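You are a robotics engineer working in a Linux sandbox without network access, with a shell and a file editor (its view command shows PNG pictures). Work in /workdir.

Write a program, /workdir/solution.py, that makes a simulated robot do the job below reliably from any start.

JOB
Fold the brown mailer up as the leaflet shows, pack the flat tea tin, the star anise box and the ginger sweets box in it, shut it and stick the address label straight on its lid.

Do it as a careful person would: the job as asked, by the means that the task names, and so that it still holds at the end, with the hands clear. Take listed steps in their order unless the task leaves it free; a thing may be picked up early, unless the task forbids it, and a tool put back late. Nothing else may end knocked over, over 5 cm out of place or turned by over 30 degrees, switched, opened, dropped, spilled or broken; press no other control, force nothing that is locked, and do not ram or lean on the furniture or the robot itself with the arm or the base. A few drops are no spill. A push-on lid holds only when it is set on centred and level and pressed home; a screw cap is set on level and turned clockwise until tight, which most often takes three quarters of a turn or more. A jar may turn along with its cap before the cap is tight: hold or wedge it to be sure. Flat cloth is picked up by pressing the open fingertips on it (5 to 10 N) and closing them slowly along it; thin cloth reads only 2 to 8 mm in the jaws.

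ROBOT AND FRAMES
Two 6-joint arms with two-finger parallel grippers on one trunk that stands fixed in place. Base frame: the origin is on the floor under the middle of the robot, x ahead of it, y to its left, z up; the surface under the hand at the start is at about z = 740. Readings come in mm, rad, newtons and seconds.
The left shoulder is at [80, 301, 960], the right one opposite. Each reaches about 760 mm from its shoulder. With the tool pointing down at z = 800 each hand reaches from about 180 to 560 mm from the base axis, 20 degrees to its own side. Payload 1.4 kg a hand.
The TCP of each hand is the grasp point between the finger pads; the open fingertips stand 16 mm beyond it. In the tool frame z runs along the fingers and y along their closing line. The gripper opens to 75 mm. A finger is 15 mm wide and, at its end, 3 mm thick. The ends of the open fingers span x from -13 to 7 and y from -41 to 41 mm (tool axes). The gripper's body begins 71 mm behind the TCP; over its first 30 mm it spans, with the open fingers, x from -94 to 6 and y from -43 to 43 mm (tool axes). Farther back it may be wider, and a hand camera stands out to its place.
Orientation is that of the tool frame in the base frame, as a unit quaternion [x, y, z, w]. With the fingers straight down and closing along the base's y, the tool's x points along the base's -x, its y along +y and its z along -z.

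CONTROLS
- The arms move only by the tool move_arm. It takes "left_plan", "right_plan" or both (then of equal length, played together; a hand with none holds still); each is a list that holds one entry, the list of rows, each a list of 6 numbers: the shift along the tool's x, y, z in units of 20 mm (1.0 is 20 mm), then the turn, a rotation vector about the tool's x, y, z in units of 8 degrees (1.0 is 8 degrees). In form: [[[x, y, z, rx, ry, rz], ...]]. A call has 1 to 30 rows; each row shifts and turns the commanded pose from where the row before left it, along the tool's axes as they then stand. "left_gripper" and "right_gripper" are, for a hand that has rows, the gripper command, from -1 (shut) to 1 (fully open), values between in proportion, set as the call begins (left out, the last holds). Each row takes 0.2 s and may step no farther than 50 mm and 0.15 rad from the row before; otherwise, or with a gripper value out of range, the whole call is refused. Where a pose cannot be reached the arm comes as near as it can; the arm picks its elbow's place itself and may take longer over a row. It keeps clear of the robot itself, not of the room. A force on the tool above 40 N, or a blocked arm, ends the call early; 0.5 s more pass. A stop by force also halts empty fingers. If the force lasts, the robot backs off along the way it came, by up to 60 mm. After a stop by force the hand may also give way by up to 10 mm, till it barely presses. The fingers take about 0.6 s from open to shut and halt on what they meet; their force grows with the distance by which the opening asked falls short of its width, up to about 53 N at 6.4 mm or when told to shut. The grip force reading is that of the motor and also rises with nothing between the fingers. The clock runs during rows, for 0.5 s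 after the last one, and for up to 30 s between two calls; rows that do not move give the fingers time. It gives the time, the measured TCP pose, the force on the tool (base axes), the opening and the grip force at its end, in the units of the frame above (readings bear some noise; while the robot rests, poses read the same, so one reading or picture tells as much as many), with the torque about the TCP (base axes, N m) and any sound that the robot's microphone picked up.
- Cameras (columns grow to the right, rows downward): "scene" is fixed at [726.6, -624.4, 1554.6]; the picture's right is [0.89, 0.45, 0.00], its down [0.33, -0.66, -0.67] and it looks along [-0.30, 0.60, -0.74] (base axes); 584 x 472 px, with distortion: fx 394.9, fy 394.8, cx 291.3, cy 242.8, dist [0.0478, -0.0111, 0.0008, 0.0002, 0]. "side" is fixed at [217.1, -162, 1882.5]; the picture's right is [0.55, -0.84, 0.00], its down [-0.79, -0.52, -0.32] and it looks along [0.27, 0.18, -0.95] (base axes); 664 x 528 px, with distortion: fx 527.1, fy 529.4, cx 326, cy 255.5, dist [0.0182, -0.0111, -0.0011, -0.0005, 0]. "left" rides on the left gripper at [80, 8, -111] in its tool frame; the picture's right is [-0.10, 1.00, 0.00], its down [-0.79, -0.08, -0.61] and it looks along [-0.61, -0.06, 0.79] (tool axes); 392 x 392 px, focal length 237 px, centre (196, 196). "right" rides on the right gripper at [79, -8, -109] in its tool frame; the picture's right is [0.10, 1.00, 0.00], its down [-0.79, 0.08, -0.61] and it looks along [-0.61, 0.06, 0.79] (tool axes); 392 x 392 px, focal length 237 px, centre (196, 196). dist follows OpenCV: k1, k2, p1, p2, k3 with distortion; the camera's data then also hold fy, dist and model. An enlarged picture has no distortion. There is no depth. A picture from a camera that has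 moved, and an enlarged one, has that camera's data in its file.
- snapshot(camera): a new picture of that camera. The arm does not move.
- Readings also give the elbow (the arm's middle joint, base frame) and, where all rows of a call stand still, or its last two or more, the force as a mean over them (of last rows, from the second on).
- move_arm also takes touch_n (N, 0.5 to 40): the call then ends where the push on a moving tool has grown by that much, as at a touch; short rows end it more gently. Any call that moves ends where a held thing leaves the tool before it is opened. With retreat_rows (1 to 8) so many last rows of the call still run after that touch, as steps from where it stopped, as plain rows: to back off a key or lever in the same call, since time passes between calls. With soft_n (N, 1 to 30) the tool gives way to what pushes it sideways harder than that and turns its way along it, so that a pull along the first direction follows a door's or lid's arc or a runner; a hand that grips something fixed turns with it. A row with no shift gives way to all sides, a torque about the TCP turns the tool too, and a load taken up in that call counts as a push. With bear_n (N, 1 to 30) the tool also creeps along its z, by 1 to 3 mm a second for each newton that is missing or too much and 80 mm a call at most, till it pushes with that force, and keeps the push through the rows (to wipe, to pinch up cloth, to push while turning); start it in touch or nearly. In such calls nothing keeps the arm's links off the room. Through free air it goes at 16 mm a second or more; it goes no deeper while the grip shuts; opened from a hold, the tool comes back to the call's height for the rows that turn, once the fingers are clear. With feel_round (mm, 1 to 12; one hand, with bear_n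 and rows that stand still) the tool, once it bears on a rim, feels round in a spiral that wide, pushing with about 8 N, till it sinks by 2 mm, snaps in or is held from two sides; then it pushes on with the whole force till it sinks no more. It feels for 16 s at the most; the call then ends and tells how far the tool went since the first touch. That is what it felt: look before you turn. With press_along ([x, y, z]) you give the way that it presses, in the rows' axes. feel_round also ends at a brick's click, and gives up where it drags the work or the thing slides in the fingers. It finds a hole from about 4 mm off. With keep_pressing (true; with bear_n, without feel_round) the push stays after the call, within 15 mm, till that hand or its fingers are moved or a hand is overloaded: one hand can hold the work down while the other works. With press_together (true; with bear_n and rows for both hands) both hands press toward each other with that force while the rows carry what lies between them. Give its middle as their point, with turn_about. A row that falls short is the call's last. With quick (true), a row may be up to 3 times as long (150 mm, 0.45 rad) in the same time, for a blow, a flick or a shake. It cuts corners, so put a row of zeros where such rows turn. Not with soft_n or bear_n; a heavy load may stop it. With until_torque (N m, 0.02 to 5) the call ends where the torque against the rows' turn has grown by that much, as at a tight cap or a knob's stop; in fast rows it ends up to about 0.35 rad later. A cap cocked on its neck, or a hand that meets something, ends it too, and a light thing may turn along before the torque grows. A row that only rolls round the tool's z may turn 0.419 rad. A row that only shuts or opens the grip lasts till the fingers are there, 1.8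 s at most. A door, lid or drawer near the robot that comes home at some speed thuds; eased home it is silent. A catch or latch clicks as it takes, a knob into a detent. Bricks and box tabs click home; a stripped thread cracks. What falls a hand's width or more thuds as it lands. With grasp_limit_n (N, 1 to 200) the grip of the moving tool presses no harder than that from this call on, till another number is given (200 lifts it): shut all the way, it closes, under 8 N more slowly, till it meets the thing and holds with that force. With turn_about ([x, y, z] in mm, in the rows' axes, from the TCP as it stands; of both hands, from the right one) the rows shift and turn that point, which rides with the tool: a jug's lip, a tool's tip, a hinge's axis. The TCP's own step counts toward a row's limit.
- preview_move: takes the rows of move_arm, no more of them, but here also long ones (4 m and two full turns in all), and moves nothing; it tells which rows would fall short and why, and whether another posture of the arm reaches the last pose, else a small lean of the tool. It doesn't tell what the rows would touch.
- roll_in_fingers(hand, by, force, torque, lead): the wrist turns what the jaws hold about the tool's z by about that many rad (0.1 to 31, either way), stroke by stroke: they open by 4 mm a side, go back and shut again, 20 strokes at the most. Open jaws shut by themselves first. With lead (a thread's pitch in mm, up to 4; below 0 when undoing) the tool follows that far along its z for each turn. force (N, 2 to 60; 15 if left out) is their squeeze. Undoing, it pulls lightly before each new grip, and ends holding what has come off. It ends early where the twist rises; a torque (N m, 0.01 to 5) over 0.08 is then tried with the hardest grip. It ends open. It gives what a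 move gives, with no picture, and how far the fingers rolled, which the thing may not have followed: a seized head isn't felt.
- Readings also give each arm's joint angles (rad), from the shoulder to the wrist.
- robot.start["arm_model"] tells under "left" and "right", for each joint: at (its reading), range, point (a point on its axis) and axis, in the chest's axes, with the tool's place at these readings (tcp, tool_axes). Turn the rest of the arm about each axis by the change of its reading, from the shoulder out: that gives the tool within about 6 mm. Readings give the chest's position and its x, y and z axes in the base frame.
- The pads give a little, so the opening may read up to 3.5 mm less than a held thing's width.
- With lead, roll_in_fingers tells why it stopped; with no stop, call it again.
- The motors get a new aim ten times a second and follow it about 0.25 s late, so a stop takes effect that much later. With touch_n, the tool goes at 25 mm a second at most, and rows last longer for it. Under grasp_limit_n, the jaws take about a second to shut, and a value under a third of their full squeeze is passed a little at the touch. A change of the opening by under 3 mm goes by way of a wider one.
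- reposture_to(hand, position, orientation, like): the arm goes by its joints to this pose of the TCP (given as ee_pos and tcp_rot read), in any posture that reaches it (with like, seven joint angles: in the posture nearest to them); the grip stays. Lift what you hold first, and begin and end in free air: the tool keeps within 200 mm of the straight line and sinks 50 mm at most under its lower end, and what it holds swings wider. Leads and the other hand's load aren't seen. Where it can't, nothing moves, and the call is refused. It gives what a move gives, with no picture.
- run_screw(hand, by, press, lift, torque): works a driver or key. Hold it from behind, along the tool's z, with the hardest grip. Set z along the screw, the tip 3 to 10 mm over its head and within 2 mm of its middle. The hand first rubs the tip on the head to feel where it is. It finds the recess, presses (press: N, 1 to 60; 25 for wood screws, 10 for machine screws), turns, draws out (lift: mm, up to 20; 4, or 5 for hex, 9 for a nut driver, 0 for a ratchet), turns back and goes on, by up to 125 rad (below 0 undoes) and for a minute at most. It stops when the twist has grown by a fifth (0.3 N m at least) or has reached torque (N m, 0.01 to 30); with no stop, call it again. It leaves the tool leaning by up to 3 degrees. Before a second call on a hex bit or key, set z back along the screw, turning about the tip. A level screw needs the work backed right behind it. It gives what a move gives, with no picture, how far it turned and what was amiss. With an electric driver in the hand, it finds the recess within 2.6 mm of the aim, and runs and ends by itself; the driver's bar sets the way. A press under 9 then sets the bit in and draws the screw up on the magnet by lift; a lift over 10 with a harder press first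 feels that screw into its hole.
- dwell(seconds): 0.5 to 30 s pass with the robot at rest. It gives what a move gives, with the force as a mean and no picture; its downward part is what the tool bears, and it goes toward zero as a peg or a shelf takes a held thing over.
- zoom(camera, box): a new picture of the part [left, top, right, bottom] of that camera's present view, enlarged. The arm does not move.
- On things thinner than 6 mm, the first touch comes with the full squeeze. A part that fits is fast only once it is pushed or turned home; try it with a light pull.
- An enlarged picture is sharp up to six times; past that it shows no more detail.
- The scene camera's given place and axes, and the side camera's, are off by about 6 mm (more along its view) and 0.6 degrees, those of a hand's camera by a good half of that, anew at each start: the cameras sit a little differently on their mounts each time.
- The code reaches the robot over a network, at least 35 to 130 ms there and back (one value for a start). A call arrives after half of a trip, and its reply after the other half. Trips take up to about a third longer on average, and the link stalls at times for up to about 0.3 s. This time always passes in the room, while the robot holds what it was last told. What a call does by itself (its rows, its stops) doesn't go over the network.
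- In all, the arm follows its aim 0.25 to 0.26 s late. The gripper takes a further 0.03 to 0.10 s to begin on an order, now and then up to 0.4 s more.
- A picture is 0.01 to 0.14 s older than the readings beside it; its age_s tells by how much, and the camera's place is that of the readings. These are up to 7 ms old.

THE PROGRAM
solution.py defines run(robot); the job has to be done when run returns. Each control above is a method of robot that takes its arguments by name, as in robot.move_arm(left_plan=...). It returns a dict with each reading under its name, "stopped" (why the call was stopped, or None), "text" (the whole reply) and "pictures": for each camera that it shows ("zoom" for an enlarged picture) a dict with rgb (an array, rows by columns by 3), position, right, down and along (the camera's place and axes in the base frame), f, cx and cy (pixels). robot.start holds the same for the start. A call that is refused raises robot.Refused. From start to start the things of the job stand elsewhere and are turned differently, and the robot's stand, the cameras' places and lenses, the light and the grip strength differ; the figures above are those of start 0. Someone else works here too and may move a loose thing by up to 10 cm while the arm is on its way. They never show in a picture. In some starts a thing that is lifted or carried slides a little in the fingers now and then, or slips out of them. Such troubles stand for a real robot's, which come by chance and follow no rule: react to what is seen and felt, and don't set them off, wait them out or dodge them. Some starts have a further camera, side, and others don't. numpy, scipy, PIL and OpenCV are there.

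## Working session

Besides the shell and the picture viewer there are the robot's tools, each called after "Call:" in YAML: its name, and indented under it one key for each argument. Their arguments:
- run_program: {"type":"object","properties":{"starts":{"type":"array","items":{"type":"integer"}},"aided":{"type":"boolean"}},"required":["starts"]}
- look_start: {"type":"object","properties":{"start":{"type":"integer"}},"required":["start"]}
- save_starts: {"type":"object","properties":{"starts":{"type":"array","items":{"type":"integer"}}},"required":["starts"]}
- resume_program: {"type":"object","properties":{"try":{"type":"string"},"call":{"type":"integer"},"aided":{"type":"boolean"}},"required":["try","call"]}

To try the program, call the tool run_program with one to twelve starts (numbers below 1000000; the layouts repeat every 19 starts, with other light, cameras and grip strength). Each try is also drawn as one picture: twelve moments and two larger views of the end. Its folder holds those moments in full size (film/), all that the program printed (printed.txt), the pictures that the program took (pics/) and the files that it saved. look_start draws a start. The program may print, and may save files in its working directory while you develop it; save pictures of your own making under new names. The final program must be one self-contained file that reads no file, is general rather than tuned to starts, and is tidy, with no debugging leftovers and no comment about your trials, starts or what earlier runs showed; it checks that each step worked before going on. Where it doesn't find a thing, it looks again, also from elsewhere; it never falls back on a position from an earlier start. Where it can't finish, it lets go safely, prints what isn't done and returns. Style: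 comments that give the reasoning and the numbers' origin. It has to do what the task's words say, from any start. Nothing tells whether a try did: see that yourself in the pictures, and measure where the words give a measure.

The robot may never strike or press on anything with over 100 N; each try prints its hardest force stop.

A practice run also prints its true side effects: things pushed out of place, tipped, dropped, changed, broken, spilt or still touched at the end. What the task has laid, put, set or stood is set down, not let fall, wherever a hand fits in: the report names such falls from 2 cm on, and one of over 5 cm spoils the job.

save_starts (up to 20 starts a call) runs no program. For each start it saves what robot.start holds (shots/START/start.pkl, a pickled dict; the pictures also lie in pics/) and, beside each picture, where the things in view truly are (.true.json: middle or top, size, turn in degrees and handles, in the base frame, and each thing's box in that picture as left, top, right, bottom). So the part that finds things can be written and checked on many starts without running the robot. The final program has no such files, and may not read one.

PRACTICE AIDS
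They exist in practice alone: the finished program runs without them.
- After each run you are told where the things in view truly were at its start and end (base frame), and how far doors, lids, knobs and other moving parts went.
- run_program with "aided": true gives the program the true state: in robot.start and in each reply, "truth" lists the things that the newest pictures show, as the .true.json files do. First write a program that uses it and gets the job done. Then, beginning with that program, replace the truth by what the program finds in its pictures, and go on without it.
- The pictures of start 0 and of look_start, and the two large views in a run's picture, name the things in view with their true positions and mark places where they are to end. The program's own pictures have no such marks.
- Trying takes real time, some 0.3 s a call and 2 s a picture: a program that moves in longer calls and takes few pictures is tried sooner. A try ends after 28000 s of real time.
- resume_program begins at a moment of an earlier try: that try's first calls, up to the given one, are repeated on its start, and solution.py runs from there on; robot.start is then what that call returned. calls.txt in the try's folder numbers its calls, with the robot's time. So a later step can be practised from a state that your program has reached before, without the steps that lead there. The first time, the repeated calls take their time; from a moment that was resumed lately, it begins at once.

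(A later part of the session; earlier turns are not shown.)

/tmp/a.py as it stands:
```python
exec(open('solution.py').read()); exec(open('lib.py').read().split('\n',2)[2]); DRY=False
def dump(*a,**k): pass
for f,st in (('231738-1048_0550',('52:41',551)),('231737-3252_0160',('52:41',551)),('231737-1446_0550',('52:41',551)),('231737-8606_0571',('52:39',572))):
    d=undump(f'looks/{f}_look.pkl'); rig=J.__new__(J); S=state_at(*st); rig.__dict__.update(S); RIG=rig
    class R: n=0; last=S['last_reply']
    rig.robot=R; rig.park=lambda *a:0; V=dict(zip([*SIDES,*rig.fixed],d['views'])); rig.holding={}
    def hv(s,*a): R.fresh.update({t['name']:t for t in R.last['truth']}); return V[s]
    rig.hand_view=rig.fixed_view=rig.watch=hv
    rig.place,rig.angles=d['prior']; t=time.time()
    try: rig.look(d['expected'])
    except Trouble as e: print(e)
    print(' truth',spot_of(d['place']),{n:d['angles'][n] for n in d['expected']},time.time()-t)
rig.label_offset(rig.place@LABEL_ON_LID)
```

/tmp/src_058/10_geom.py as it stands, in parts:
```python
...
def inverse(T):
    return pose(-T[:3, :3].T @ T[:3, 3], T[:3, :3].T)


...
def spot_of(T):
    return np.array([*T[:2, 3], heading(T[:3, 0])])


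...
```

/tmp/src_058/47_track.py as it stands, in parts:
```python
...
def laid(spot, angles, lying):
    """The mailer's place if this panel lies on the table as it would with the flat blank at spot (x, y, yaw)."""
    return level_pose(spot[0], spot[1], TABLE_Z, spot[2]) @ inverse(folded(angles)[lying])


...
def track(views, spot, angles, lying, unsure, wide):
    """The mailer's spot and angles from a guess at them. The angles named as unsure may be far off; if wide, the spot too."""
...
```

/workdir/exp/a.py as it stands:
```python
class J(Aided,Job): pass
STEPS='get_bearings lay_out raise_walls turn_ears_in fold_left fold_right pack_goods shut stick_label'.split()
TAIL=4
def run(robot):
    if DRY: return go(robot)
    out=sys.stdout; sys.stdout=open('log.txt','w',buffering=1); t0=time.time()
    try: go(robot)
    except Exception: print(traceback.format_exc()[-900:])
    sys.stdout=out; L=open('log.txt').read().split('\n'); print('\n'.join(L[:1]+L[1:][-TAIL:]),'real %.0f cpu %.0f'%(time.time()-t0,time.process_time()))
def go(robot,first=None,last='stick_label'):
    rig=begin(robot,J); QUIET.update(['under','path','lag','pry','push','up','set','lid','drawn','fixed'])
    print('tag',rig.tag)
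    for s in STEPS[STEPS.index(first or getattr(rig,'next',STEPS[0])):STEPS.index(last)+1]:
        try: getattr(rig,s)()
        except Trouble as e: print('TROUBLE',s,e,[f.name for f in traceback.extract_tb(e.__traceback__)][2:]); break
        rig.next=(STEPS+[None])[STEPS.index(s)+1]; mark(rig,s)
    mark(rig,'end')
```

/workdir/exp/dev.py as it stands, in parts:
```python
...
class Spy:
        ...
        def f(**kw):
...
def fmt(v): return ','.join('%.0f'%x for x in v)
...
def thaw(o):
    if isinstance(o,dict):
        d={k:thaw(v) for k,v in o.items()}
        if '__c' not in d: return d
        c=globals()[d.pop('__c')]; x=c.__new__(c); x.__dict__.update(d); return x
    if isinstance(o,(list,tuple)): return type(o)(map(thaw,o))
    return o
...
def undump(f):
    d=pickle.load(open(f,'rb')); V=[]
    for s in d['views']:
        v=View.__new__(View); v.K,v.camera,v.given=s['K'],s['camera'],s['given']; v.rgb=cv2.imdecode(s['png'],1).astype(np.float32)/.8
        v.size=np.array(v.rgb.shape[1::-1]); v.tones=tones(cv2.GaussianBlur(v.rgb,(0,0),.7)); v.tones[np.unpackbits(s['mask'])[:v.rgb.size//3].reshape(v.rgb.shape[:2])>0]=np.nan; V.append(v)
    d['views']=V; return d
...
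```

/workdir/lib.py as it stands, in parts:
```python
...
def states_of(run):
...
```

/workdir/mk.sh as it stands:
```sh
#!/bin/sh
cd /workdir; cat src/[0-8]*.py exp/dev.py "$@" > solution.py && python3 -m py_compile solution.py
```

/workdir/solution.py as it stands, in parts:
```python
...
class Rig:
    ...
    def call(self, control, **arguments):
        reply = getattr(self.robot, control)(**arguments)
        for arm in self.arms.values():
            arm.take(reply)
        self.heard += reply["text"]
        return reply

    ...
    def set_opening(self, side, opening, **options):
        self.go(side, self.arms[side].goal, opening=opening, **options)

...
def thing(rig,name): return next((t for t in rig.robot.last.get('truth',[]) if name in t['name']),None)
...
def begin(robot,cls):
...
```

```bash
cd /workdir && cat src/45_room.py src/65_goods.py src/75_lid.py
```

```text
# ---------------------------------------------------------------- keeping clear

def hand_balls():
    """The hand as balls (x, y, z, radius, share of the opening), from the figures given and pictures of it."""
    balls = []
    # A finger is a wedge of 15 degrees whose one edge runs straight while the other flares toward -x.
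    for z, back in ((13.5, -3), (8, -8), (2, -13), (-6, -19), (-16, -27), (-28, -37), (-41, -52), (-54, -80)):
        r = max(2.5, 1.25 + 0.15 * (16 - z))
        for x in np.linspace(7 - r, back, int(np.ceil((7 - r - back) / (2.2 * r))) + 1):
            balls += [(x, s * (1.25 + 0.15 * (16 - z)), z, r, s / 2) for s in (1, -1)]
    balls += [(x, y, -80, 15, 0) for x in (-8, -32, -56, -80) for y in (-29, 0, 29)]
    balls += [(-44, 0, z, 32, 0) for z in (-112, -140, -166)] + [(-80, 0, -108, 18, 0)]
    balls += [(x, 0, -111, 12, 0) for x in (0, 20, 40, 60)] + [(80, 0, -111, 24, 0)]
    return np.array(balls)


HAND_BALLS = hand_balls()
# So many balls come first that make up the fingers' ends, which may touch the work.
FINGER_ENDS = int((HAND_BALLS[:, 2] > -20).sum())
# The clearance that each ball would like: little at the fingertips, whose place is known best.
ELBOW_ROOM = np.r_[np.minimum(4 + 0.2 * (16 - HAND_BALLS[:, 2]), 20), [25] * 12]
# The skin of the shut fingers' ends.
FINGER_SKIN = np.array([(x, y, 16 - s) for s in np.arange(0, 40, 2.0) for x in np.linspace(-3 - 0.84 * s, 7, 3 + int(s / 10))
                        for y in (-2.6 - 0.27 * s, 2.6 + 0.27 * s)])


def arm_balls(side, T, opening):
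    """Middles and radii of balls that cover the whole arm with its tool at T (one pose or many)."""
    _, p, axes = linkage(side, joints_for(side, T)[0])
    local = HAND_BALLS[:, :3] + np.outer(HAND_BALLS[:, 4] * opening, Y)
    hand = local @ np.swapaxes(T[..., :3, :3], -1, -2) + T[..., None, :3, 3]
    p, lean = np.moveaxis(p, -2, 0), axes[..., 4, :]
    wrist = [p[4] + 62 * lean, (p[3] + p[4]) / 2 + 40 * lean]
    links = [p[k] + t * (p[k + 1] - p[k]) for k in (1, 2) for t in (0.2, 0.4, 0.6, 0.8, 1.0)]
    return np.concatenate([hand, np.stack(wrist + links, -2)], -2), np.r_[HAND_BALLS[:, 3], [40] * 12]


class Prism:
    """An obstacle: a convex outline in the frame T, between two heights."""

    def __init__(self, T, outline, low, high):
        self.frame, self.half = T @ pose((0, 0, (low + high) / 2)), (high - low) / 2
        self.outline = cv2.convexHull(np.array(outline, np.float32))[:, 0]
        edges = np.roll(self.outline, -1, 0) - self.outline
        self.normals = edges[:, ::-1] * (1, -1) / np.linalg.norm(edges, axis=1, keepdims=True)
        self.offsets = np.sum(self.normals * self.outline, 1)

    def distance(self, points):
        local = apply(inverse(self.frame), points.reshape(-1, 3)).T
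        aside, above = (self.normals @ local[:2] - self.offsets[:, None]).max(0), abs(local[2]) - self.half
        outside = np.sqrt(np.maximum(aside, 0) ** 2 + np.maximum(above, 0) ** 2)
        return (outside + np.minimum(np.maximum(aside, above), 0)).reshape(points.shape[:-1])


class Balls:
    """An arm as an obstacle to the other one."""

    def __init__(self, middles, radii):
        self.groups = [(cKDTree(middles[radii == r]), r) for r in np.unique(radii[radii > 11.9])]
        self.groups += [(cKDTree(middles[(radii > low) & (radii <= high)]), high - 1) for low, high in ((0, 5), (5, 11.9))]
        self.all = cKDTree(middles)

    def distance(self, points):
        distance = np.full(points.shape[:-1], 80.0)
        near = self.all.query(points, distance_upper_bound=120, eps=0.2)[0] < 120
        distance[near] = np.min([tree.query(points[near])[0] - r for tree, r in self.groups], 0)
        return distance


def block(T, low, high):
    return Prism(T, [(x, y) for x in (low[0], high[0]) for y in (low[1], high[1])], low[2], high[2])


def panel_prisms(place, angles):
    return {name: Prism(place @ move, PANELS[name][3], 0, CARD) for name, move in folded(angles).items()}


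def own_clearance(side, q):
    """How far the arm is from where the robot, going by these joint readings, stops it.

    That is with the hand 70 mm off the axis of its shoulder or 50 off the upper arm's, or just within the slab's room.
    """
    (middles, radii), n = arm_balls(side, linkage(side, q)[0], 0), len(HAND_BALLS)
    hand, size = middles[..., n - 1::-4, :], radii[n - 1::-4]
    upper_arm = np.linalg.norm(hand[..., None, :] - middles[..., None, n + 2:n + 7, :], axis=-1).min(-1) - 50
    shoulder = np.linalg.norm(hand - ARM_BASE[side] - np.minimum(hand[..., 2:], SHOULDER_Z) * Z, axis=-1) - 70
    return np.minimum((np.minimum(upper_arm, shoulder) - size).min(-1), (FURNITURE["slab"].distance(middles) - radii).min(-1) + 11)


def clearance(arm, T, opening, obstacles):
    middles, radii = arm_balls(arm.side, T, opening)
    return np.min([own_clearance(arm.side, arm.joints(T)[0])] + [(o.distance(middles) - radii).min(-1) for o in obstacles.values()], 0)


def strain(arm, poses, opening, obstacles, touching=()):
    """A cost for each pose: 0 with room all round, about 1 for each thing that it grazes, and far more for a clash."""
    q, room = arm.joints(poses)
    cost = np.where(room < 0, 1e4, 1.5 * np.maximum(1 - room / 22, 0) ** 2 + np.maximum(8 - room, 0) ** 2)
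    middles, radii = arm_balls(arm.side, poses[room >= 0], opening)
    cost[room >= 0] += np.maximum(12 - own_clearance(arm.side, q[room >= 0]), 0)
    for name, obstacle in obstacles.items():
        clear = obstacle.distance(middles) - radii
        clear[:, :FINGER_ENDS] += 99 * (name in touching)
        near = np.clip(1 - clear / ELBOW_ROOM, 0, 1) ** 2
        cost[room >= 0] += 2 * near[:, FINGER_ENDS:].max(1) + near[:, :FINGER_ENDS].max(1) + np.maximum(-clear, 0).sum(1)
    return cost


def stances():
    """Orientations of a hand about 14 degrees apart that point level or down, and the neighbours of each."""
    axes = [spin(2, a) @ spin(1, np.radians(90 + dip)) @ spin(2, np.radians(np.arange(0, 360, 15)))
            for dip in (90, 78, 66, 54, 43, 32, 21, 10)
            for a in np.linspace(0, 2 * np.pi, int(26 * np.cos(np.radians(dip))) + 1, endpoint=False)]
    axes = np.concatenate(axes)
    apart, neighbours = cKDTree(axes.reshape(-1, 9)).query(axes.reshape(-1, 9), 24)
    return axes, neighbours, np.degrees(apart / np.sqrt(2))


STANCES, NEIGHBOURS, APART = stances()

# The table, the slab that carries the arms and the mast on it, with the room that the robot keeps round them.
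FURNITURE = {"table": block(np.eye(4), (-500, -2000, 0), (2000, 2000, TABLE_Z)),
             "slab": block(np.eye(4), (-70, -430, 810), (182, 430, 870)),
             "mast": block(np.eye(4), (-100, -60, 0), (40, 60, 1700))}


def obstacle(name, T):
    if name == "feeder":
        return block(T, (-56, -22, 0), (56, 94, 74))
    if name == "label":
        # Its sticky end juts out of the feeder, and the least touch takes it along.
        return block(T, (-38, -53, 67), (38, 0, 83))
    if name == "leaflet":
        # The easel is a triangle seen from its side.
        return Prism(T @ pose(axes=np.c_[Y, Z, X]), [(-8, 0), (146, 275), (240, 0)], -215, 215)
    return block(T, GOODS[name] * (-0.5, -0.5, 0), GOODS[name] * (0.5, 0.5, 1))


# ---------------------------------------------------------------- the goods

# The fingers' taper keeps them from the side walls, so two goods lie side by side and the third goes on top of them.
PACKED = {"flat tea tin": (29, 0, CARD), "star anise box": (-32, 0, CARD), "ginger sweets box": (-3, 0, CARD + 17)}


def good_grasp(tilt, cant):
    """Across the width, leaning by tilt toward the camera's side, the lowest fingertip corner 2.5 mm over the base."""
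    height = 2.5 + 5 * abs(np.sin(np.radians(tilt))) + 33 * abs(np.sin(np.radians(cant)))
    return pose(height * Z) @ turn(Y, cant) @ hand((0, 0, 0), toward(90, tilt - 90), -Y)


GRASPS, GRASP_COSTS = map(np.array, zip(*[(turn(Z, end) @ good_grasp(tilt, cant), abs(cant) / 3)
                                          for tilt in (-30, -15, 0, 15, 27, 33, 45) for cant in (0, -5, 5) for end in (0, 180)]))


def lengthwise(spot):
    """A good's pose at this spot with its length toward the left arm, which is the easiest to grasp."""
    return level_pose(*spot, heading(spot - ARM_BASE["left"]) + 90)


class Packer(Hands):
    """The goods lie on the left, so the left hand deals with them."""

    def grasp_costs(self, name, T, slack):
        obstacles = self.obstacles("left")
        obstacles.pop(name, None)
        arm = self.arms["left"]
        # A closer look may show the good to lie a little farther out.
        farther = pose(18 * toward(heading(T[:3, 3] - ARM_BASE["left"]))) @ T
        out_of_reach = (arm.joints(pose(50 * Z) @ T @ GRASPS)[1] < 2) | (arm.joints(farther @ GRASPS)[0][:, 2] < ELBOW_CRANK + 0.2)
        return strain(arm, T @ GRASPS, GOODS[name][0] + slack, obstacles, ["table", "floor"]) + 99 * out_of_reach

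    def spot_good(self, name, near, reach):
        """Look for a good with the left hand's camera from where that is. Tells whether it is there."""
        view = self.hand_view("left")
        for wall in ("front", "left wall", "right wall", "back") if self.locked else ():
            frame = self.place @ folded(self.angles)[wall]
            # A wall that shows its outer face hides part of the box, and its rim would pass for the good's edge.
            if apply(inverse(frame), view.camera[:3, 3])[2] < 0 and self.in_box(near):
                view.hide_behind(apply(frame, [(*corner, CARD) for corner in PANELS[wall][3]]))
        T, shares = LOOKS[name].seek([view], near[:2, 3] - reach, near[:2, 3] + reach, z=near[2, 3])
        note("found", name, T, shares)
        found = shares[0] > (0.2 if self.in_box(T) else 0.35)
        if found:
            self.things[name] = T @ turn(Z, 180 * (gap(T, near)[1] > 90))
        return found

    def draw_near(self, name):
        """Slide a good within reach under the fingertips. Pressed at its near end, it trails lengthwise."""
        side, T, base = "left", self.things[name], ARM_BASE["left"] + TABLE_Z * Z
        obstacles = [o for other, o in self.obstacles(side).items() if other not in (name, "table")]
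        shifts = np.array([d * toward(a) for d in range(40, 241, 40) for a in range(0, 360, 12)])
        track = T[:3, 3] + np.linspace(0.2, 1, 9)[:, None, None] * shifts
        crowded = np.maximum(58 - np.min([o.distance(track) for o in obstacles], 0), 0)
        costs = ((np.linalg.norm(track[-1] - base, axis=1) - 450) / 60) ** 2 + np.linalg.norm(shifts, axis=1) / 200
        costs += np.mean(crowded ** 2, 0) / 20 + 9 * ~self.on_table(track[-1])
        shift = shifts[min(np.argsort(costs)[:25], key=lambda i: costs[i] + self.grasp_costs(name, lengthwise(track[-1, i]), 18).min())]
        inset = GOODS[name] / 2 - 9
        tip = apply(T, (*np.clip(T[:3, :3].T @ shift, -inset, inset)[:2], GOODS[name][2]))
        # Only the pads' ends grip well enough, and they touch only where the fingers dip by over 45 degrees.
        steep = STANCES[STANCES[:, 2, 2] < -0.75]
        steep = np.r_[steep, [hand(tip, toward(a, -49), edge)[:3, :3] for a in range(-40, 41, 10) for edge in (Y, -Y)]]
        ways = np.stack([pose(tip + v - steep @ TIP, steep) for v in (25 * Z, 0 * Z, shift, shift + 25 * Z)], 1)
        way = self.best(side, ways, 0, "reach the " + name, [name, "table"], 2 * steep[:, 2] @ unit((0.36, 0, 1)))
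        self.travel(side, way[0], opening=0)
        self.go(side, way[1], pressing(side, way[1], -9 * Z), step=6)
        self.go(side, *(pressing(side, T, 5 * unit(shift) - 10 * Z) for T in way[1:3]), way[2], way[3], step=10, swing=3)
        self.things[name] = pose(shift) @ T
        self.find_again(name, pose(shift / 2) @ T)

    def take(self, name, goals):
        """Grasp a good such that it can be set down at one of these poses. Returns that pose and the grasp."""
        side, width = "left", GOODS[name][0]
        goals = np.array([goal @ turn(Z, end) for goal in goals for end in (0, 180)])
        at_goals = np.array([self.grasp_costs(name, goal, 6) for goal in goals]) + GRASP_COSTS
        self.checked(side, [at_goals.min()], f"set the {name} down")
        for _ in range(7):
            T = self.things[name]
            costs = at_goals + self.grasp_costs(name, T, 18)
            if costs.min() > at_goals.min() + 5 and not self.in_box(T):
                self.draw_near(name)
                continue
            i, j = np.unravel_index(costs.argmin(), costs.shape)
            self.travel(side, pose(50 * Z) @ T @ GRASPS[j], opening=75)
            if not self.spot_good(name, T, 110) or not within(T, self.things[name], 30, 30):
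                self.find_again(name, T)
            elif within(T, self.things[name], 8, 8):
                grasp = self.things[name] @ GRASPS[j]
                self.go(side, pose(25 * Z) @ grasp, grasp, opening=width + 18, step=10)
                self.set_opening(side, 0, grasp_limit_n=30)
                self.go(side, pose(25 * Z) @ grasp, step=10)
                note("gripped", side)
                if self.holds(name):
                    return goals[i], GRASPS[j]
                self.go(side, pose(50 * Z) @ grasp, opening=75, grasp_limit_n=200)
        raise Trouble(f"the {name} could not be picked up")

    def holds(self, name):
        return -5 < self.arms["left"].opening - GOODS[name][0] < 3

    def in_box(self, T):
        return bool(self.locked) and all(abs(spot_of(inverse(self.place) @ T)[:2]) < (80, 50))

    def transfer(self, name, goals, rise):
        """Take a good to whichever of these poses suits the arm best, coming down on it from rise mm above."""
        side = "left"
        for _ in range(6):
            goal, grasp = self.take(name, goals)
            del self.things[name]
            self.carrying = side
            self.go(side, pose(20 * Z) @ self.arms[side].goal)
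            while self.holds(name):
                self.travel(side, pose(rise * Z) @ goal @ grasp, margin=30)
                before = self.place
                if self.in_box(goal):
                    self.look(busy=side)
                goal, *goals = self.place @ inverse(before) @ np.array([goal, *goals])
                if within(before, self.place, 6, 3):
                    break
            if self.holds(name):
                self.go(side, *(pose(z * Z) @ goal @ grasp for z in (rise, 10, 4, -1)), step=14)
                self.set_opening(side, GOODS[name][0] + 7, grasp_limit_n=200)
                note("set", side)
                self.go(side, pose(rise * Z) @ goal @ grasp)
            self.carrying = None
            if not self.spot_good(name, goal, 54):
                self.find_again(name, goal)
            T = self.things[name]
            # A good that lies askew in the box is left there if the fingers have no room round it.
            if within(T, goal, 11, 14) or self.in_box(T) and self.grasp_costs(name, T, 18).min() > 5:
                return
        raise Trouble(f"the {name} did not get to its place")

    def find_again(self, name, near):
        """Look for a good from high above where it should be, and then all over the table."""
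        if self.in_box(near):
            self.aim_camera("left", self.place[:3, 3], apply(self.place, (-30, -80, 290)))
            found = any(self.spot_good(name, self.place @ pose(z * Z), 70) for z in (CARD + 17, CARD))
        else:
            self.aim_camera("left", near[:3, 3], near[:3, 3] + 280 * Z + 0.4 * (ARM_BASE["left"] - near[:3, 3]) * (1, 1, 0))
            found = self.spot_good(name, near, 160)
        if not found:
            self.survey("left", [name])

    def crowding(self, points):
        """By how many mm the feeder and the leaflet come too near to these points."""
        return sum(max(22 - obstacle(name, T).distance(points).min(), 0) for name, T in self.things.items() if name not in GOODS)

    def slide_plan(self, goal):
        """The places through which the flat blank is slid to a goal, and the points that its edge passes."""
        middle = pose(65 * Y)
        start, end = self.place @ middle, goal @ middle
        fewest = 1 + int(max(np.divide(gap(start, end), (130, 40))))
        plans = []
        for n, x, y, delay in itertools.product(range(fewest, fewest + 3), (-30, 0, 30), (-40, 0, 40, 80), (1, 0.7, 1.4)):
            stops = [pose(blend(start, end, t)[:3, 3] + np.array([x, y, 0]) * (0 < t < 1), blend(start, end, t ** delay)[:3, :3])
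                     @ inverse(middle) for t in np.linspace(0, 1, n + 1)]
            legs = list(zip(stops, stops[1:]))
            swept = np.concatenate([apply(blend(*leg, u), BLANK_EDGE[0][::5]) for leg in legs for u in (0.25, 0.5, 0.75, 1)])
            cost = n + np.hypot(x, y) / 100 + sum(max(*np.divide(gap(*leg), (150, 42)), 1) - 1 for leg in legs) * 8
            plans.append((cost + self.crowding(swept) / 4, stops[1:], swept))
        return min(plans, key=lambda plan: plan[0])[1:]

    def clear_table(self, swept, goal):
        """Set aside the goods that the blank would run into, that would hinder a hand, or that are hard to reach."""
        passing, lying = cKDTree(swept), cKDTree(apply(goal, BLANK_EDGE[0]))
        base = ARM_BASE["left"] + TABLE_Z * Z

        def leeway(spots):
            return np.minimum(passing.query(spots)[0] - 62, lying.query(spots)[0] - 100)

        grid = np.array([(x, y, TABLE_Z) for x in range(280, 620, 20) for y in range(380, 700, 20)])
        free = (abs(np.linalg.norm(grid - base, axis=1) - 435) < 125) & (leeway(grid) > 8)
        grid = grid[free & np.all([self.on_table(grid + 45 * toward(a)) for a in range(0, 360, 45)], 0)]
        for name in sorted(GOODS, key=lambda name: np.linalg.norm(self.things[name][:3, 3] - base)):
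            T = self.things[name]
            if leeway(T[:3, 3]) < 0 or np.linalg.norm(T[:3, 3] - base) > 590 or self.grasp_costs(name, T, 18).min() > 3:
                apart = cKDTree([self.things[other][:3, 3] for other in GOODS if other != name]).query(grid)[0]
                spots = grid[np.argsort(grid[:, 1] + 0.3 * grid[:, 0] + 20 * np.maximum(108 - apart, 0))[:4]]
                self.transfer(name, [lengthwise(spot) for spot in spots], 50)

    def lay_out(self):
        """Bring the blank to the work place, far enough out for a hand to get between the slab and its front edge."""
        goal = min((pose((14, y, 0)) @ WORK_PLACE for y in range(-15, 50, 8)), key=lambda T: self.crowding(apply(T, BLANK_EDGE[0])))
        for attempt in range(14):
            stops, swept = self.slide_plan(goal)
            self.clear_table(swept, goal)
            if within(self.place, goal, max(9, 1.3 * attempt), max(4, 0.6 * attempt)):
                return
            for stop in stops:
                self.drag(stop)
                if not within(self.place, stop, 30, 12):
                    break
        raise Trouble("the blank did not slide to the work place")


# ---------------------------------------------------------------- shutting the lid

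class Closer(Folder):
    def push_wing(self, side, end):
        wing = side + " wing"
        states = [self.bent()] + [self.bent(**{wing: a, "lid": self.angles["lid"] + 7 * np.cos(np.radians(a))})
                                  for a in np.linspace(self.angles.get(wing, 0) + 10, end, 11)]
        self.crease(side, wing, [(SIGN[side] * 132, 188)], states, (3.5, 4.5))

    def bend_flap(self, side):
        """Pinch the flap and turn it forward. The wrist doesn't go far enough for that, so the lid is leant back too."""
        s = SIGN[side]
        grips = [hand((s * x, 282, CARD / 2), toward(-90 - s * lean), flip * X) for x in (35, 50) for lean in range(25, 62, 6) for flip in (1, -1)]
        self.bend_pinched(side, "flap", grips, {"lid": -27, "flap": 101}, {"lid": -5, "flap": 58}, 4)

    def turn_wings_in(self, end):
        """A wing has to come to rest at 83 degrees or more, or it lands on the side wall's rim."""
        for side in ("right", "left"):
            self.grip_front(OTHER[side], [self.bent(flap=75)] * (side == "left"))
            if not within(self.place, PACK_PLACE, 25, 8):
                self.carry(OTHER[side], [PACK_PLACE])
            self.push_wing(side, end)
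            self.ensure(side + " wing", 74, self.push_wing, side, end + 3)

    def tuck(self, side):
        """Catch the flap and the lid as a wedge between the fingertips, lower it into the box and press the lid shut."""
        s, arm, lid, rest = SIGN[side], self.arms[side], self.angles["lid"], self.angles["flap"]

        def behind_flap(a, opening, tilt):
            on_flap = spin(0, np.radians(a)) @ (0, np.interp(a, (90, 126), (51, 47)), -CARD / 2)
            return (0, 242.8, CARD / 2) + on_flap - spin(0, np.radians(-tilt)) @ Z * opening

        # Each stage: the angles of lid and flap, the opening, the hand's tilt off the lid and its outer fingertip.
        wedge = behind_flap(126, 42, 20)
        catch = [(lid, max(a, rest), 62, 0, behind_flap(a, 62, 0)) for a in (rest - 14, max(60, rest - 8), 85, 107, 124)]
        catch += [(max(lid, 5), 126, 50, 10, behind_flap(126, 50, 10)), (max(lid, 10), 126, 46, 20, wedge)]
        # The flap is squeezed no more than it needs: what spring it keeps is what holds the lid shut.
        lower = [(a, 126, opening, 20, wedge) for a, opening in ((20, 46), (36, 46), (52, 45), (68, 43)) if a > lid]
        on_lid = wedge * (1, 1, 0)
        release = [(a, 110, opening, dip + a - 90, on_lid) for a, opening, dip in ((70, 45, 58), (72, 51, 68), (74, 58, 76), (77, 68, 80))]
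        stages = catch + lower + release + [(a, 180 - a, 68, a - 10, on_lid) for a in (84, 90)]
        # Pulled by the lid, the back comes upright. By then the other hand is out of the way.
        backs = np.interp([stage[0] for stage in stages], (10, 20), (self.angles["back"], 90))
        states = [(*self.bent(lid=a, flap=b, back=backs[k]), k >= len(catch)) for k, (a, b, *_) in enumerate(stages)]
        choices = [(lean, flip) for lean in (20, 30, 40, 47) for flip in (1, -1)]
        ways = [[self.place @ folded(angles)["lid"] @ pose(tip) @ turn(X, -tilt) @ hand((0, 0, opening / 2), toward(-90 - s * lean), flip * X)
                 for (_, angles, _), (_, _, opening, tilt, tip) in zip(states, stages)] for lean, flip in choices]
        way = self.best(side, ways, [stage[2] for stage in stages], "tuck the flap in", ("flap", "lid"), [c[0] / 40 for c in choices], states)
        self.travel(side, way[0], opening=62)
        way = inverse(self.place) @ way
        for k, (angle, _, opening, *_) in list(enumerate(stages))[1:]:
            if k == len(catch) and not self.wedged(side, catch[-1][0]):
                return self.leave_wedge(side, catch[-1][0], 60)
            T, frame = self.place @ way[k], self.place @ folded(states[k][1])["lid"]
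            push = -4 * Z if k < len(catch) else 4 * frame[:3, 2] - np.interp(angle, (20, 60), (5, 0)) * frame[:3, 1]
            aim = pressing(side, T, push)
            # The call ends early where the flap slips off the finger, as it is meant to.
            if not self.go(side, aim, opening=opening, step=8, swing=5):
                self.go(side, aim, opening=opening)
            note("swept" if k in (2, 4, 6, 8, 10, 12, 14) else "lid", side)
            # The lid's spring keeps the fingers 6 to 11 mm above their aim; a wing that rides on its rim, 17 or more.
            if angle == release[0][0] and apply(arm.pose, TIP)[2] - apply(aim, TIP)[2] > 14.5:
                self.go(side, *self.place @ way[k - 1:len(catch) - 2:-1], step=8, swing=5)
                self.leave_wedge(side, 15, 80)
                return self.turn_wings_in(148)
        self.go(side, *(pressing(side, T, -force * Z) for force in (8, 14)), step=4)
        self.call("dwell", seconds=CREEP)
        self.go(side, T, pose(10 * Z) @ T, step=3)
        self.go(side, pose(70 * Z) @ T, opening=75)
        self.angles["back"] = 90.0
        self.look({"lid": 90, "flap": 90})

    def wedged(self, side, lid):
        """Take the other hand out of the lid's way, and tell by its camera whether this one has caught the flap."""
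        self.let_go(OTHER[side])
        self.look({"lid": lid, "flap": 125}, busy=side)
        return self.angles["flap"] > 100

    def leave_wedge(self, side, lid, flap):
        self.holding[side] = 75, [-50 * self.arms[side].pose[:3, 2]]
        self.let_go(side)
        self.look({"lid": lid, "flap": flap})

    def press_lid(self, side):
        states = [self.bent(lid=a, flap=180 - a) for a in np.linspace(self.angles["lid"], 92, 4)]
        self.sweep(side, [(0, 215)], states, (8, 20))
        self.look({"lid": 90, "flap": 90})
```

```bash
cd /workdir && cp -r src /tmp/src_060 && cat > exp/b.py <<'E'
TAIL=30
def lab(rig,what):
    t=thing(rig,'address label'); r=rig.robot.last
    print(rig.robot.n,what,r['time'],t and (t['centre'],t['yaw'],t['tilt']),'op',r['right_opening'],r['right_grip_force'])
def go(robot):
    rig=begin(robot,J)
    for k in range(3):
        rig.call('dwell',seconds=0.5); lab(rig,'dwell')
    rig.set_opening('right',0.8); lab(rig,'0.8')
    rig.call('dwell',seconds=0.5); lab(rig,'dwell')
    rig.set_opening('right',0); lab(rig,'0')
    for k in range(8):
        rig.set_opening('right',8); lab(rig,'8')
        rig.set_opening('right',0); lab(rig,'0')
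E
./mk.sh exp/a.py exp/b.py && python3 -c "import ast;ast.parse(open('solution.py').read())"
```

```text
(no output)
```

Call:
resume_program:
  try: "060_start84"
  call: 544
  aided: true

```text
start 84: the program ran to its end; ended at 1321 s after 22 calls; force stops 0; side effects: parcel label is still touched; picture: runs/061_start84/film.png
truly, at the start (base frame, mm): brown mailer middle [456.0, -78.0, 741.0], turned -116.0 degrees; flat tea tin middle [448.0, 245.0, 748.0], turned -2.0 degrees; brown mailer inside top [459.0, -80.0, 743.0], turned -116.0 degrees; star anise box middle [548.0, 341.0, 748.0], turned 79.0 degrees; ginger sweets box middle [558.0, 229.0, 748.0], turned 142.0 degrees; address label middle [445.0, -363.0, 815.0], turned -108.0 degrees; label feeder middle [481.0, -375.0, 777.0], turned -108.0 degrees; brown mailer right inner wall middle [368.0, -262.0, 741.0], turned to 0.0 degrees (shut 90.0, open 0.0); brown mailer right wall top middle [384.0, -228.0, 741.0], turned to 0.0 degrees (shut 90.0, open 0.0); brown mailer right outer wall middle [401.0, -194.0, 741.0], turned to -0.0 degrees (shut 90.0, open 0.0); brown mailer right front ear middle [322.0, -144.0, 741.0], turned to -0.0 degrees (shut 90.0, open 0.0); brown mailer right back ear middle [489.0, -223.0, 741.0], turned to 0.0 degrees (shut 90.0, open 0.0); brown mailer right lid wing middle [577.0, -256.0, 741.0], turned to 0.0 degrees (shut 90.0, open 0.0)
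truly, at the end (base frame, mm): brown mailer middle [393.0, 102.0, 741.0], turned -72.0 degrees; flat tea tin middle [402.0, 74.0, 751.0], turned 108.0 degrees; brown mailer inside top [397.0, 103.0, 743.0], turned -72.0 degrees; star anise box middle [385.0, 133.0, 751.0], turned 107.0 degrees; ginger sweets box middle [395.0, 106.0, 768.0], turned 107.0 degrees; address label middle [454.0, -364.0, 827.0], turned -109.0 degrees; label feeder middle [480.0, -375.0, 777.0], turned -108.0 degrees; brown mailer left wall top middle [365.0, 187.0, 811.0], turned to 81.3 degrees (shut 90.0, open 0.0); brown mailer left lid wing middle [368.0, 180.0, 784.0], turned to 89.1 degrees (shut 90.0, open 0.0); brown mailer left front ear middle [334.0, 177.0, 775.0], turned to 89.5 degrees (shut 90.0, open 0.0); brown mailer left outer wall middle [364.0, 191.0, 776.0], turned to 89.7 degrees (shut 90.0, open 0.0); brown mailer left inner wall middle [367.0, 184.0, 778.0], turned to 98.0 degrees (shut 90.0, open 0.0); brown mailer left back ear middle [396.0, 197.0, 774.0], turned to 89.5 degrees (shut 90.0, open 0.0); brown mailer lid middle [393.0, 102.0, 809.0], turned to 90.1 degrees (shut 90.0, open 0.0); brown mailer tuck flap middle [339.0, 84.0, 777.0], turned to 89.6 degrees (shut 90.0, open 0.0); brown mailer front wall middle [337.0, 83.0, 776.0], turned to 89.2 degrees (shut 90.0, open 0.0)
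truly, parts that move: brown mailer right inner wall turns from 90 (shut) to 0 (open) degrees: 0 at the start, 0 to 105.5 on the way, 98.7 at the end; brown mailer right wall top turns from 90 (shut) to 0 (open) degrees: 0 at the start, 0 to 93.1 on the way, 80.7 at the end; brown mailer right outer wall turns from 90 (shut) to 0 (open) degrees: -0 at the start, -0.3 to 90.4 on the way, 89.7 at the end; brown mailer right front ear turns from 90 (shut) to 0 (open) degrees: -0 at the start, -11.2 to 152 on the way, 89.5 at the end; brown mailer right back ear turns from 90 (shut) to 0 (open) degrees: 0 at the start, -24.7 to 145 on the way, 89.5 at the end; brown mailer right lid wing turns from 90 (shut) to 0 (open) degrees: 0 at the start, 0 to 156.3 on the way, 92.7 at the end; brown mailer front wall turns from 90 (shut) to 0 (open) degrees: 0 at the start, 0 to 141.7 on the way, 89.2 at the end; brown mailer left front ear turns from 90 (shut) to 0 (open) degrees: -0 at the start, -11.2 to 152.8 on the way, 89.5 at the end
545 dwell 1299.7 ([452.0, -364.0, 826.0], -108.0, 10) op 8.1 0.0
546 dwell 1300.8 ([452.0, -364.0, 826.0], -108.0, 11) op 8.1 0.0
547 dwell 1301.9 ([452.0, -364.0, 826.0], -108.0, 11) op 8.1 0.1
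548 0.8 1303.2 ([453.0, -363.0, 827.0], -108.0, 8) op 0.4 56.8
549 dwell 1304.5 ([453.0, -363.0, 827.0], -108.0, 8) op 0.4 56.5
550 0 1305.4 ([453.0, -363.0, 827.0], -108.0, 8) op 0.4 57.3
551 8 1306.4 ([451.0, -364.0, 826.0], -108.0, 4) op 8.5 0.0
552 0 1307.3 ([451.0, -364.0, 826.0], -108.0, 4) op 0.4 53.7
553 8 1308.3 ([450.0, -364.0, 825.0], -108.0, 2) op 8.5 0.0
554 0 1309.4 ([451.0, -364.0, 826.0], -108.0, 3) op 0.4 53.8
555 8 1310.4 ([452.0, -364.0, 825.0], -108.0, 12) op 8.5 0.0
556 0 1311.5 ([454.0, -364.0, 827.0], -108.0, 9) op 0.4 53.1
557 8 1312.5 ([452.0, -364.0, 825.0], -108.0, 13) op 8.5 0.1
558 0 1313.4 ([452.0, -364.0, 826.0], -109.0, 5) op 0.4 53.3
559 8 1314.4 ([451.0, -364.0, 825.0], -109.0, 4) op 8.5 0.1
560 0 1315.3 ([452.0, -364.0, 826.0], -108.0, 3) op 0.4 53.3
561 8 1316.3 ([452.0, -364.0, 826.0], -108.0, 3) op 8.5 0.0
562 0 1317.2 ([452.0, -364.0, 826.0], -108.0, 3) op 0.4 53.5
563 8 1318.2 ([454.0, -364.0, 825.0], -108.0, 13) op 8.5 0.1
564 0 1319.3 ([454.0, -364.0, 827.0], -108.0, 10) op 0.4 53.5
565 8 1320.4 ([453.0, -364.0, 825.0], -109.0, 13) op 8.5 0.1
566 0 1321.4 ([454.0, -364.0, 827.0], -109.0, 9) op 0.4 53.5
 real 24 cpu 1
```

```bash
cd /workdir && cat > /tmp/q.py <<'E'
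exec(open('/workdir/lib.py').read())
S={n:thaw(s) for n,s in states_of('60:84') if n in(545,) and s['last_reply']['time']>1299.8}
pickle.dump(S[545]['arms']['right'].goal,open('/workdir/g545.pkl','wb'))
E
python3 /tmp/q.py; cat > exp/b.py <<'E'
TAIL=30
def lab(rig,what):
    t=thing(rig,'address label'); r=rig.robot.last
    print(what,t and (fmt(t['centre']),t['yaw']),r['right_opening'],'%.0f'%r['right_grip_force'],end=' | ')
def go(robot):
    rig=begin(robot,J); A=rig.arms['right'].goal; G=pickle.load(open('/workdir/g545.pkl','rb'))
    for k in range(25):
        rig.go('right',G,opening=0,step=7,grasp_limit_n=200); lab(rig,'')
        if abs(thing(rig,'address label')['yaw']+108)>20: break
        rig.go('right',A,opening=8,step=7,grasp_limit_n=200)
E
./mk.sh exp/a.py exp/b.py
```

```text
(no output)
```

Call:
resume_program:
  try: "060_start84"
  call: 544
  aided: true

```text
start 84: the program ran to its end; ended at 1365 s after 50 calls; force stops 0; side effects: parcel label is still touched; picture: runs/062_start84/film.png
truly, at the start (base frame, mm): brown mailer middle [456.0, -78.0, 741.0], turned -116.0 degrees; flat tea tin middle [448.0, 245.0, 748.0], turned -2.0 degrees; brown mailer inside top [459.0, -80.0, 743.0], turned -116.0 degrees; star anise box middle [548.0, 341.0, 748.0], turned 79.0 degrees; ginger sweets box middle [558.0, 229.0, 748.0], turned 142.0 degrees; address label middle [445.0, -363.0, 815.0], turned -108.0 degrees; label feeder middle [481.0, -375.0, 777.0], turned -108.0 degrees; brown mailer right inner wall middle [368.0, -262.0, 741.0], turned to 0.0 degrees (shut 90.0, open 0.0); brown mailer right wall top middle [384.0, -228.0, 741.0], turned to 0.0 degrees (shut 90.0, open 0.0); brown mailer right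 outer wall middle [401.0, -194.0, 741.0], turned to -0.0 degrees (shut 90.0, open 0.0); brown mailer right front ear middle [322.0, -144.0, 741.0], turned to -0.0 degrees (shut 90.0, open 0.0); brown mailer right back ear middle [489.0, -223.0, 741.0], turned to 0.0 degrees (shut 90.0, open 0.0); brown mailer right lid wing middle [577.0, -256.0, 741.0], turned to 0.0 degrees (shut 90.0, open 0.0)
truly, at the end (base frame, mm): brown mailer middle [393.0, 102.0, 741.0], turned -72.0 degrees; address label middle [442.0, -364.0, 827.0], turned -108.0 degrees; label feeder middle [479.0, -375.0, 777.0], turned -108.0 degrees; brown mailer left wall top middle [365.0, 187.0, 811.0], turned to 81.3 degrees (shut 90.0, open 0.0); brown mailer left lid wing middle [368.0, 180.0, 784.0], turned to 89.1 degrees (shut 90.0, open 0.0); brown mailer left outer wall middle [364.0, 191.0, 776.0], turned to 89.7 degrees (shut 90.0, open 0.0); brown mailer lid middle [393.0, 102.0, 809.0], turned to 90.1 degrees (shut 90.0, open 0.0); brown mailer tuck flap middle [339.0, 84.0, 777.0], turned to 89.6 degrees (shut 90.0, open 0.0); brown mailer front wall middle [337.0, 83.0, 776.0], turned to 89.2 degrees (shut 90.0, open 0.0); brown mailer back wall middle [449.0, 120.0, 776.0], turned to 91.1 degrees (shut 90.0, open 0.0); brown mailer right wall top middle [421.0, 16.0, 811.0], turned to 80.7 degrees (shut 90.0, open 0.0); brown mailer right inner wall middle [420.0, 19.0, 778.0], turned to 98.6 degrees (shut 90.0, open 0.0); brown mailer right outer wall middle [422.0, 13.0, 776.0], turned to 89.7 degrees (shut 90.0, open 0.0); mailer leaflet middle [809.0, -432.0, 873.0], turned -96.0 degrees
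truly, parts that move: brown mailer right inner wall turns from 90 (shut) to 0 (open) degrees: 0 at the start, 0 to 98.6 on the way, 98.6 at the end; brown mailer right wall top turns from 90 (shut) to 0 (open) degrees: 0 at the start, 0 to 80.7 on the way, 80.7 at the end; brown mailer right outer wall turns from 90 (shut) to 0 (open) degrees: -0 at the start, -0 to 89.7 on the way, 89.7 at the end; brown mailer right front ear turns from 90 (shut) to 0 (open) degrees: -0 at the start, -0 to -0 on the way, -0 at the end; brown mailer right back ear turns from 90 (shut) to 0 (open) degrees: 0 at the start, 0 to 0 on the way, 0 at the end; brown mailer right lid wing turns from 90 (shut) to 0 (open) degrees: 0 at the start, 0 to 0 on the way, 0 at the end; brown mailer left wall top turns from 90 (shut) to 0 (open) degrees: 81.3 at the start, 81.3 to 81.3 on the way, 81.3 at the end; brown mailer left lid wing turns from 90 (shut) to 0 (open) degrees: 89.1 at the start, 89.1 to 89.1 on the way, 89.1 at the end
 ('452,-363,826', -108.0) 0.4 57 |  ('448,-363,826', -109.0) 0.4 53 |  ('448,-364,827', -110.0) 0.4 54 |  ('449,-365,827', -110.0) 0.4 54 |  ('447,-365,826', -110.0) 0.4 54 |  ('447,-364,825', -109.0) 0.4 54 |  ('446,-365,825', -109.0) 0.4 54 |  ('447,-365,826', -109.0) 0.4 53 |  ('447,-365,825', -109.0) 0.4 53 |  ('447,-365,825', -109.0) 0.4 54 |  ('447,-365,825', -108.0) 0.4 53 |  ('446,-364,826', -108.0) 0.4 54 |  ('444,-364,827', -108.0) 0.4 53 |  ('446,-364,828', -108.0) 0.4 57 |  ('444,-364,827', -108.0) 0.4 57 |  ('446,-364,828', -108.0) 0.4 57 |  ('446,-363,827', -108.0) 0.4 57 |  ('443,-364,827', -108.0) 0.4 57 |  ('441,-364,827', -108.0) 0.4 56 |  ('440,-365,828', -108.0) 0.4 58 |  ('440,-365,828', -109.0) 0.4 57 |  ('440,-364,828', -108.0) 0.4 55 |  ('440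,-363,828', -108.0) 0.4 57 |  ('441,-364,828', -107.0) 0.4 57 |  ('440,-364,828', -108.0) 0.4 57 |  real 72 cpu 1
```

```bash
cd /workdir && cat src/47_track.py | sed -n 60,154p; cat > /tmp/q.py <<'E'
exec(open('/workdir/lib.py').read())
for d in sorted(glob.glob('/workdir/runs/060_start*')):
    tag=open(d+'/log.txt').readline().split()[-1]
    F=sorted(glob.glob(f'/workdir/looks/{tag}_*_label.pkl'))
    if not F: continue
    n=int(F[0].split('_')[-2]); v=undump(F[0])['views']
    L=undump([f for f in sorted(glob.glob(f'/workdir/looks/{tag}_*_look.pkl')) if int(f.split('_')[-2])<n][-1])
    spot,angles,share=track(v,spot_of(L['place']),L['angles'],'floor',{},False)
    print(d[-2:],n,fmt(spot_of(inverse(L['place'])@laid(spot,{},'floor'))),'%.2f'%share,'lid %.0f'%angles['lid'])
E
python3 /tmp/q.py
```

```text
        """For each point how many pixels off the likeliest edge lies, and how clear and near it is (0 to 1).

        Also gives the sum of the evidence for this state of the mailer.
        """
        if not len(self.pixels):
            return np.zeros(0), np.zeros(0), 0.0
        pad = 2 * BESIDE
        offsets = np.arange(-2 * reach - pad, 2 * reach + pad + 1) * 0.5
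        lines = self.pixels[:, None] + self.across[:, None] * offsets[:, None]
        light, warmth, tint = np.mean([self.view.tones_at(lines + s * self.across[:, None, ::-1] * (1, -1)) for s in (-2, 0, 2)], 0)
        inner, outer = warmth[:, :-2 * pad], warmth[:, 2 * pad:]

        def rise(signal):
            return signal[:, pad + 2:2 - pad] - signal[:, pad - 2:-2 - pad]

        # Toward the table the brown falls off; toward the pale wall the light grows.
        step = np.where(outer < 0.1, -rise(np.exp(light + warmth / 2) - 0.8 * np.exp(light - warmth / 2)) / 100, rise(light))
        step = np.nan_to_num(np.where(self.outline[:, None], step, abs(rise(light))))
        peaks = step >= ndimage.maximum_filter1d(step, 5, axis=1, mode="constant", cval=9)
        on_card = ramp(inner, 0.25, 0.4) * ramp(abs(tint[:, :-2 * pad] - 0.06), 0.2, 0.12)
        clear = np.where(self.outline[:, None], ramp(inner - outer, 0.12, 0.3) * ramp(step, 0.01, 0.04), ramp(step, 0.03, 0.14) * (outer > 0.25))
        clear = np.nan_to_num(clear * on_card) * peaks * np.exp(-2 * (offsets[pad:-pad] / reach) ** 2)
        best = np.argmax(clear * abs(step) ** 0.3, 1)
        a, b, c = (step[np.arange(len(best)), np.clip(best + k, 0, 4 * reach)] for k in (-1, 0, 1))
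        shown = np.isfinite(inner + outer)[:, 2 * reach]
        evidence = clear.max(1) - shown * np.where(self.outline, 0.35, 0.25) - (inner[:, 2 * reach] < 0)
        return offsets[best + pad] + 0.25 * (c - a) / np.maximum(2 * b - a - c, 1e-6) * (clear.max(1) > 0), clear.max(1), self.weights @ evidence


class Outline(Look):
    """The look of the mailer at these crease angles, for views that see it near this spot."""

    def __init__(self, spot, angles, lying):
        self.frames, self.rims = panel_frames(laid(spot, angles, lying), angles), {}
        self.back = inverse(laid(spot, {}, "floor"))
        super().__init__(*BLANK_EDGE, 0, card_edge, 14)

    def rim(self, view):
        if view not in self.rims:
            edges = Edges(view, self.frames)
            points, normals = apply(self.back, edges.points(self.frames)), edges.normals @ self.back[:3, :3].T
            self.rims[view] = (points[edges.outline], normals[edges.outline]) if edges.outline.sum() > 15 else (Z[None], 0 * Z[None])
        return self.rims[view]


def evidence(views, spot, angles, lying, reach=4):
    frames = panel_frames(laid(spot, angles, lying), angles)
    return sum(Edges(view, frames).find(reach)[2] for view in views)


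def polish(views, spot, angles, lying, reaches):
    """Fit the mailer's spot and all its angles to the edges nearby. Returns them, and the share of its outline that was found."""
    names = list(angles)
    first = np.r_[spot, list(angles.values()), np.zeros(2 * len(views))]
    # How far each may stray; the last are shifts of whole pictures, for what their cameras' poses are off.
    spread = np.r_[20, 20, 10, [1 if "rim" in name else 4 for name in names], 2 * len(views) * [0.4]]

    def frames_at(x):
        bent = dict(zip(names, x[3:]))
        return panel_frames(laid(x[:3], bent, lying), bent)

    x = first
    for reach in reaches:
        seen = [Edges(view, frames_at(x)) for view in views]
        found = [edges.find(reach) for edges in seen]

        def misfit(x):
            frames, offs = frames_at(x), [(x - first) / spread]
            for edges, (shifts, clear, _), slip in zip(seen, found, x[3 + len(names):].reshape(-1, 2)):
                off = np.sum((edges.view.project(edges.points(frames)) + slip - edges.pixels) * edges.across, 1) - shifts
                # Far-off edges pull less and less (Cauchy's loss).
                offs.append(np.sign(off) * np.sqrt(0.5 * edges.weights ** 2 * clear * np.log1p((4 * off / reach) ** 2)) * max(reach / 4, 1))
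            return np.concatenate(offs)

        x = least_squares(misfit, x, x_scale=spread, max_nfev=5).x
    shown = sum(edges.weights @ edges.outline for edges in seen)
    share = sum(edges.weights @ (edges.outline * clear) for edges, (_, clear, _) in zip(seen, found)) / (shown + 20)
    return x[:3], dict(zip(names, x[3:])), share


def track(views, spot, angles, lying, unsure, wide):
    """The mailer's spot and angles from a guess at them. The angles named as unsure may be far off; if wide, the spot too."""
    angles, outline = dict(angles), Outline(spot, angles, lying)
    if wide:
        spot = spot_of(outline.seek(views, spot[:2] - 170, spot[:2] + 170, (spot[2] - 50, spot[2] + 50))[0])
    spot = spot_of(Outline(spot, angles, lying).refine(views, *spot)[0])
    # An upright back wall stays wherever a touch leaves it, within some 20 degrees.
    loose = ["back"] if angles["back"] > 30 and "back" not in unsure else []
    for name in loose + list(unsure) * min(len(unsure), 2):
        guess = unsure.get(name, angles[name])
        tried = np.arange(-15 if name in unsure else guess - 22, guess + 25, 1.5 if name in ("back", lying) else 3)
        scores = [evidence(views, spot, {**angles, name: a}, lying) + 3 * np.exp(-((a - guess) / 14) ** 2) for a in tried]
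        angles[name] = tried[np.argmax(scores)]
        note("scan", name, tried, scores)
    return polish(views, spot, angles, lying, (10, 6, 4, 3))
76 644 2,1,1 0.43 lid 90
78 542 2,-1,0 0.39 lid 91
79 573 2,1,0 0.31 lid 89
82 585 -9,-0,10 0.24 lid 88
83 546 -6,2,1 0.40 lid 92
84 552 3,1,0 0.53 lid 90
86 551 2,-2,1 0.42 lid 89
87 561 -0,1,1 0.34 lid 90
90 552 -4,0,0 0.38 lid 91
95 634 4,-2,1 0.36 lid 88
96 570 5,1,1 0.41 lid 90
```

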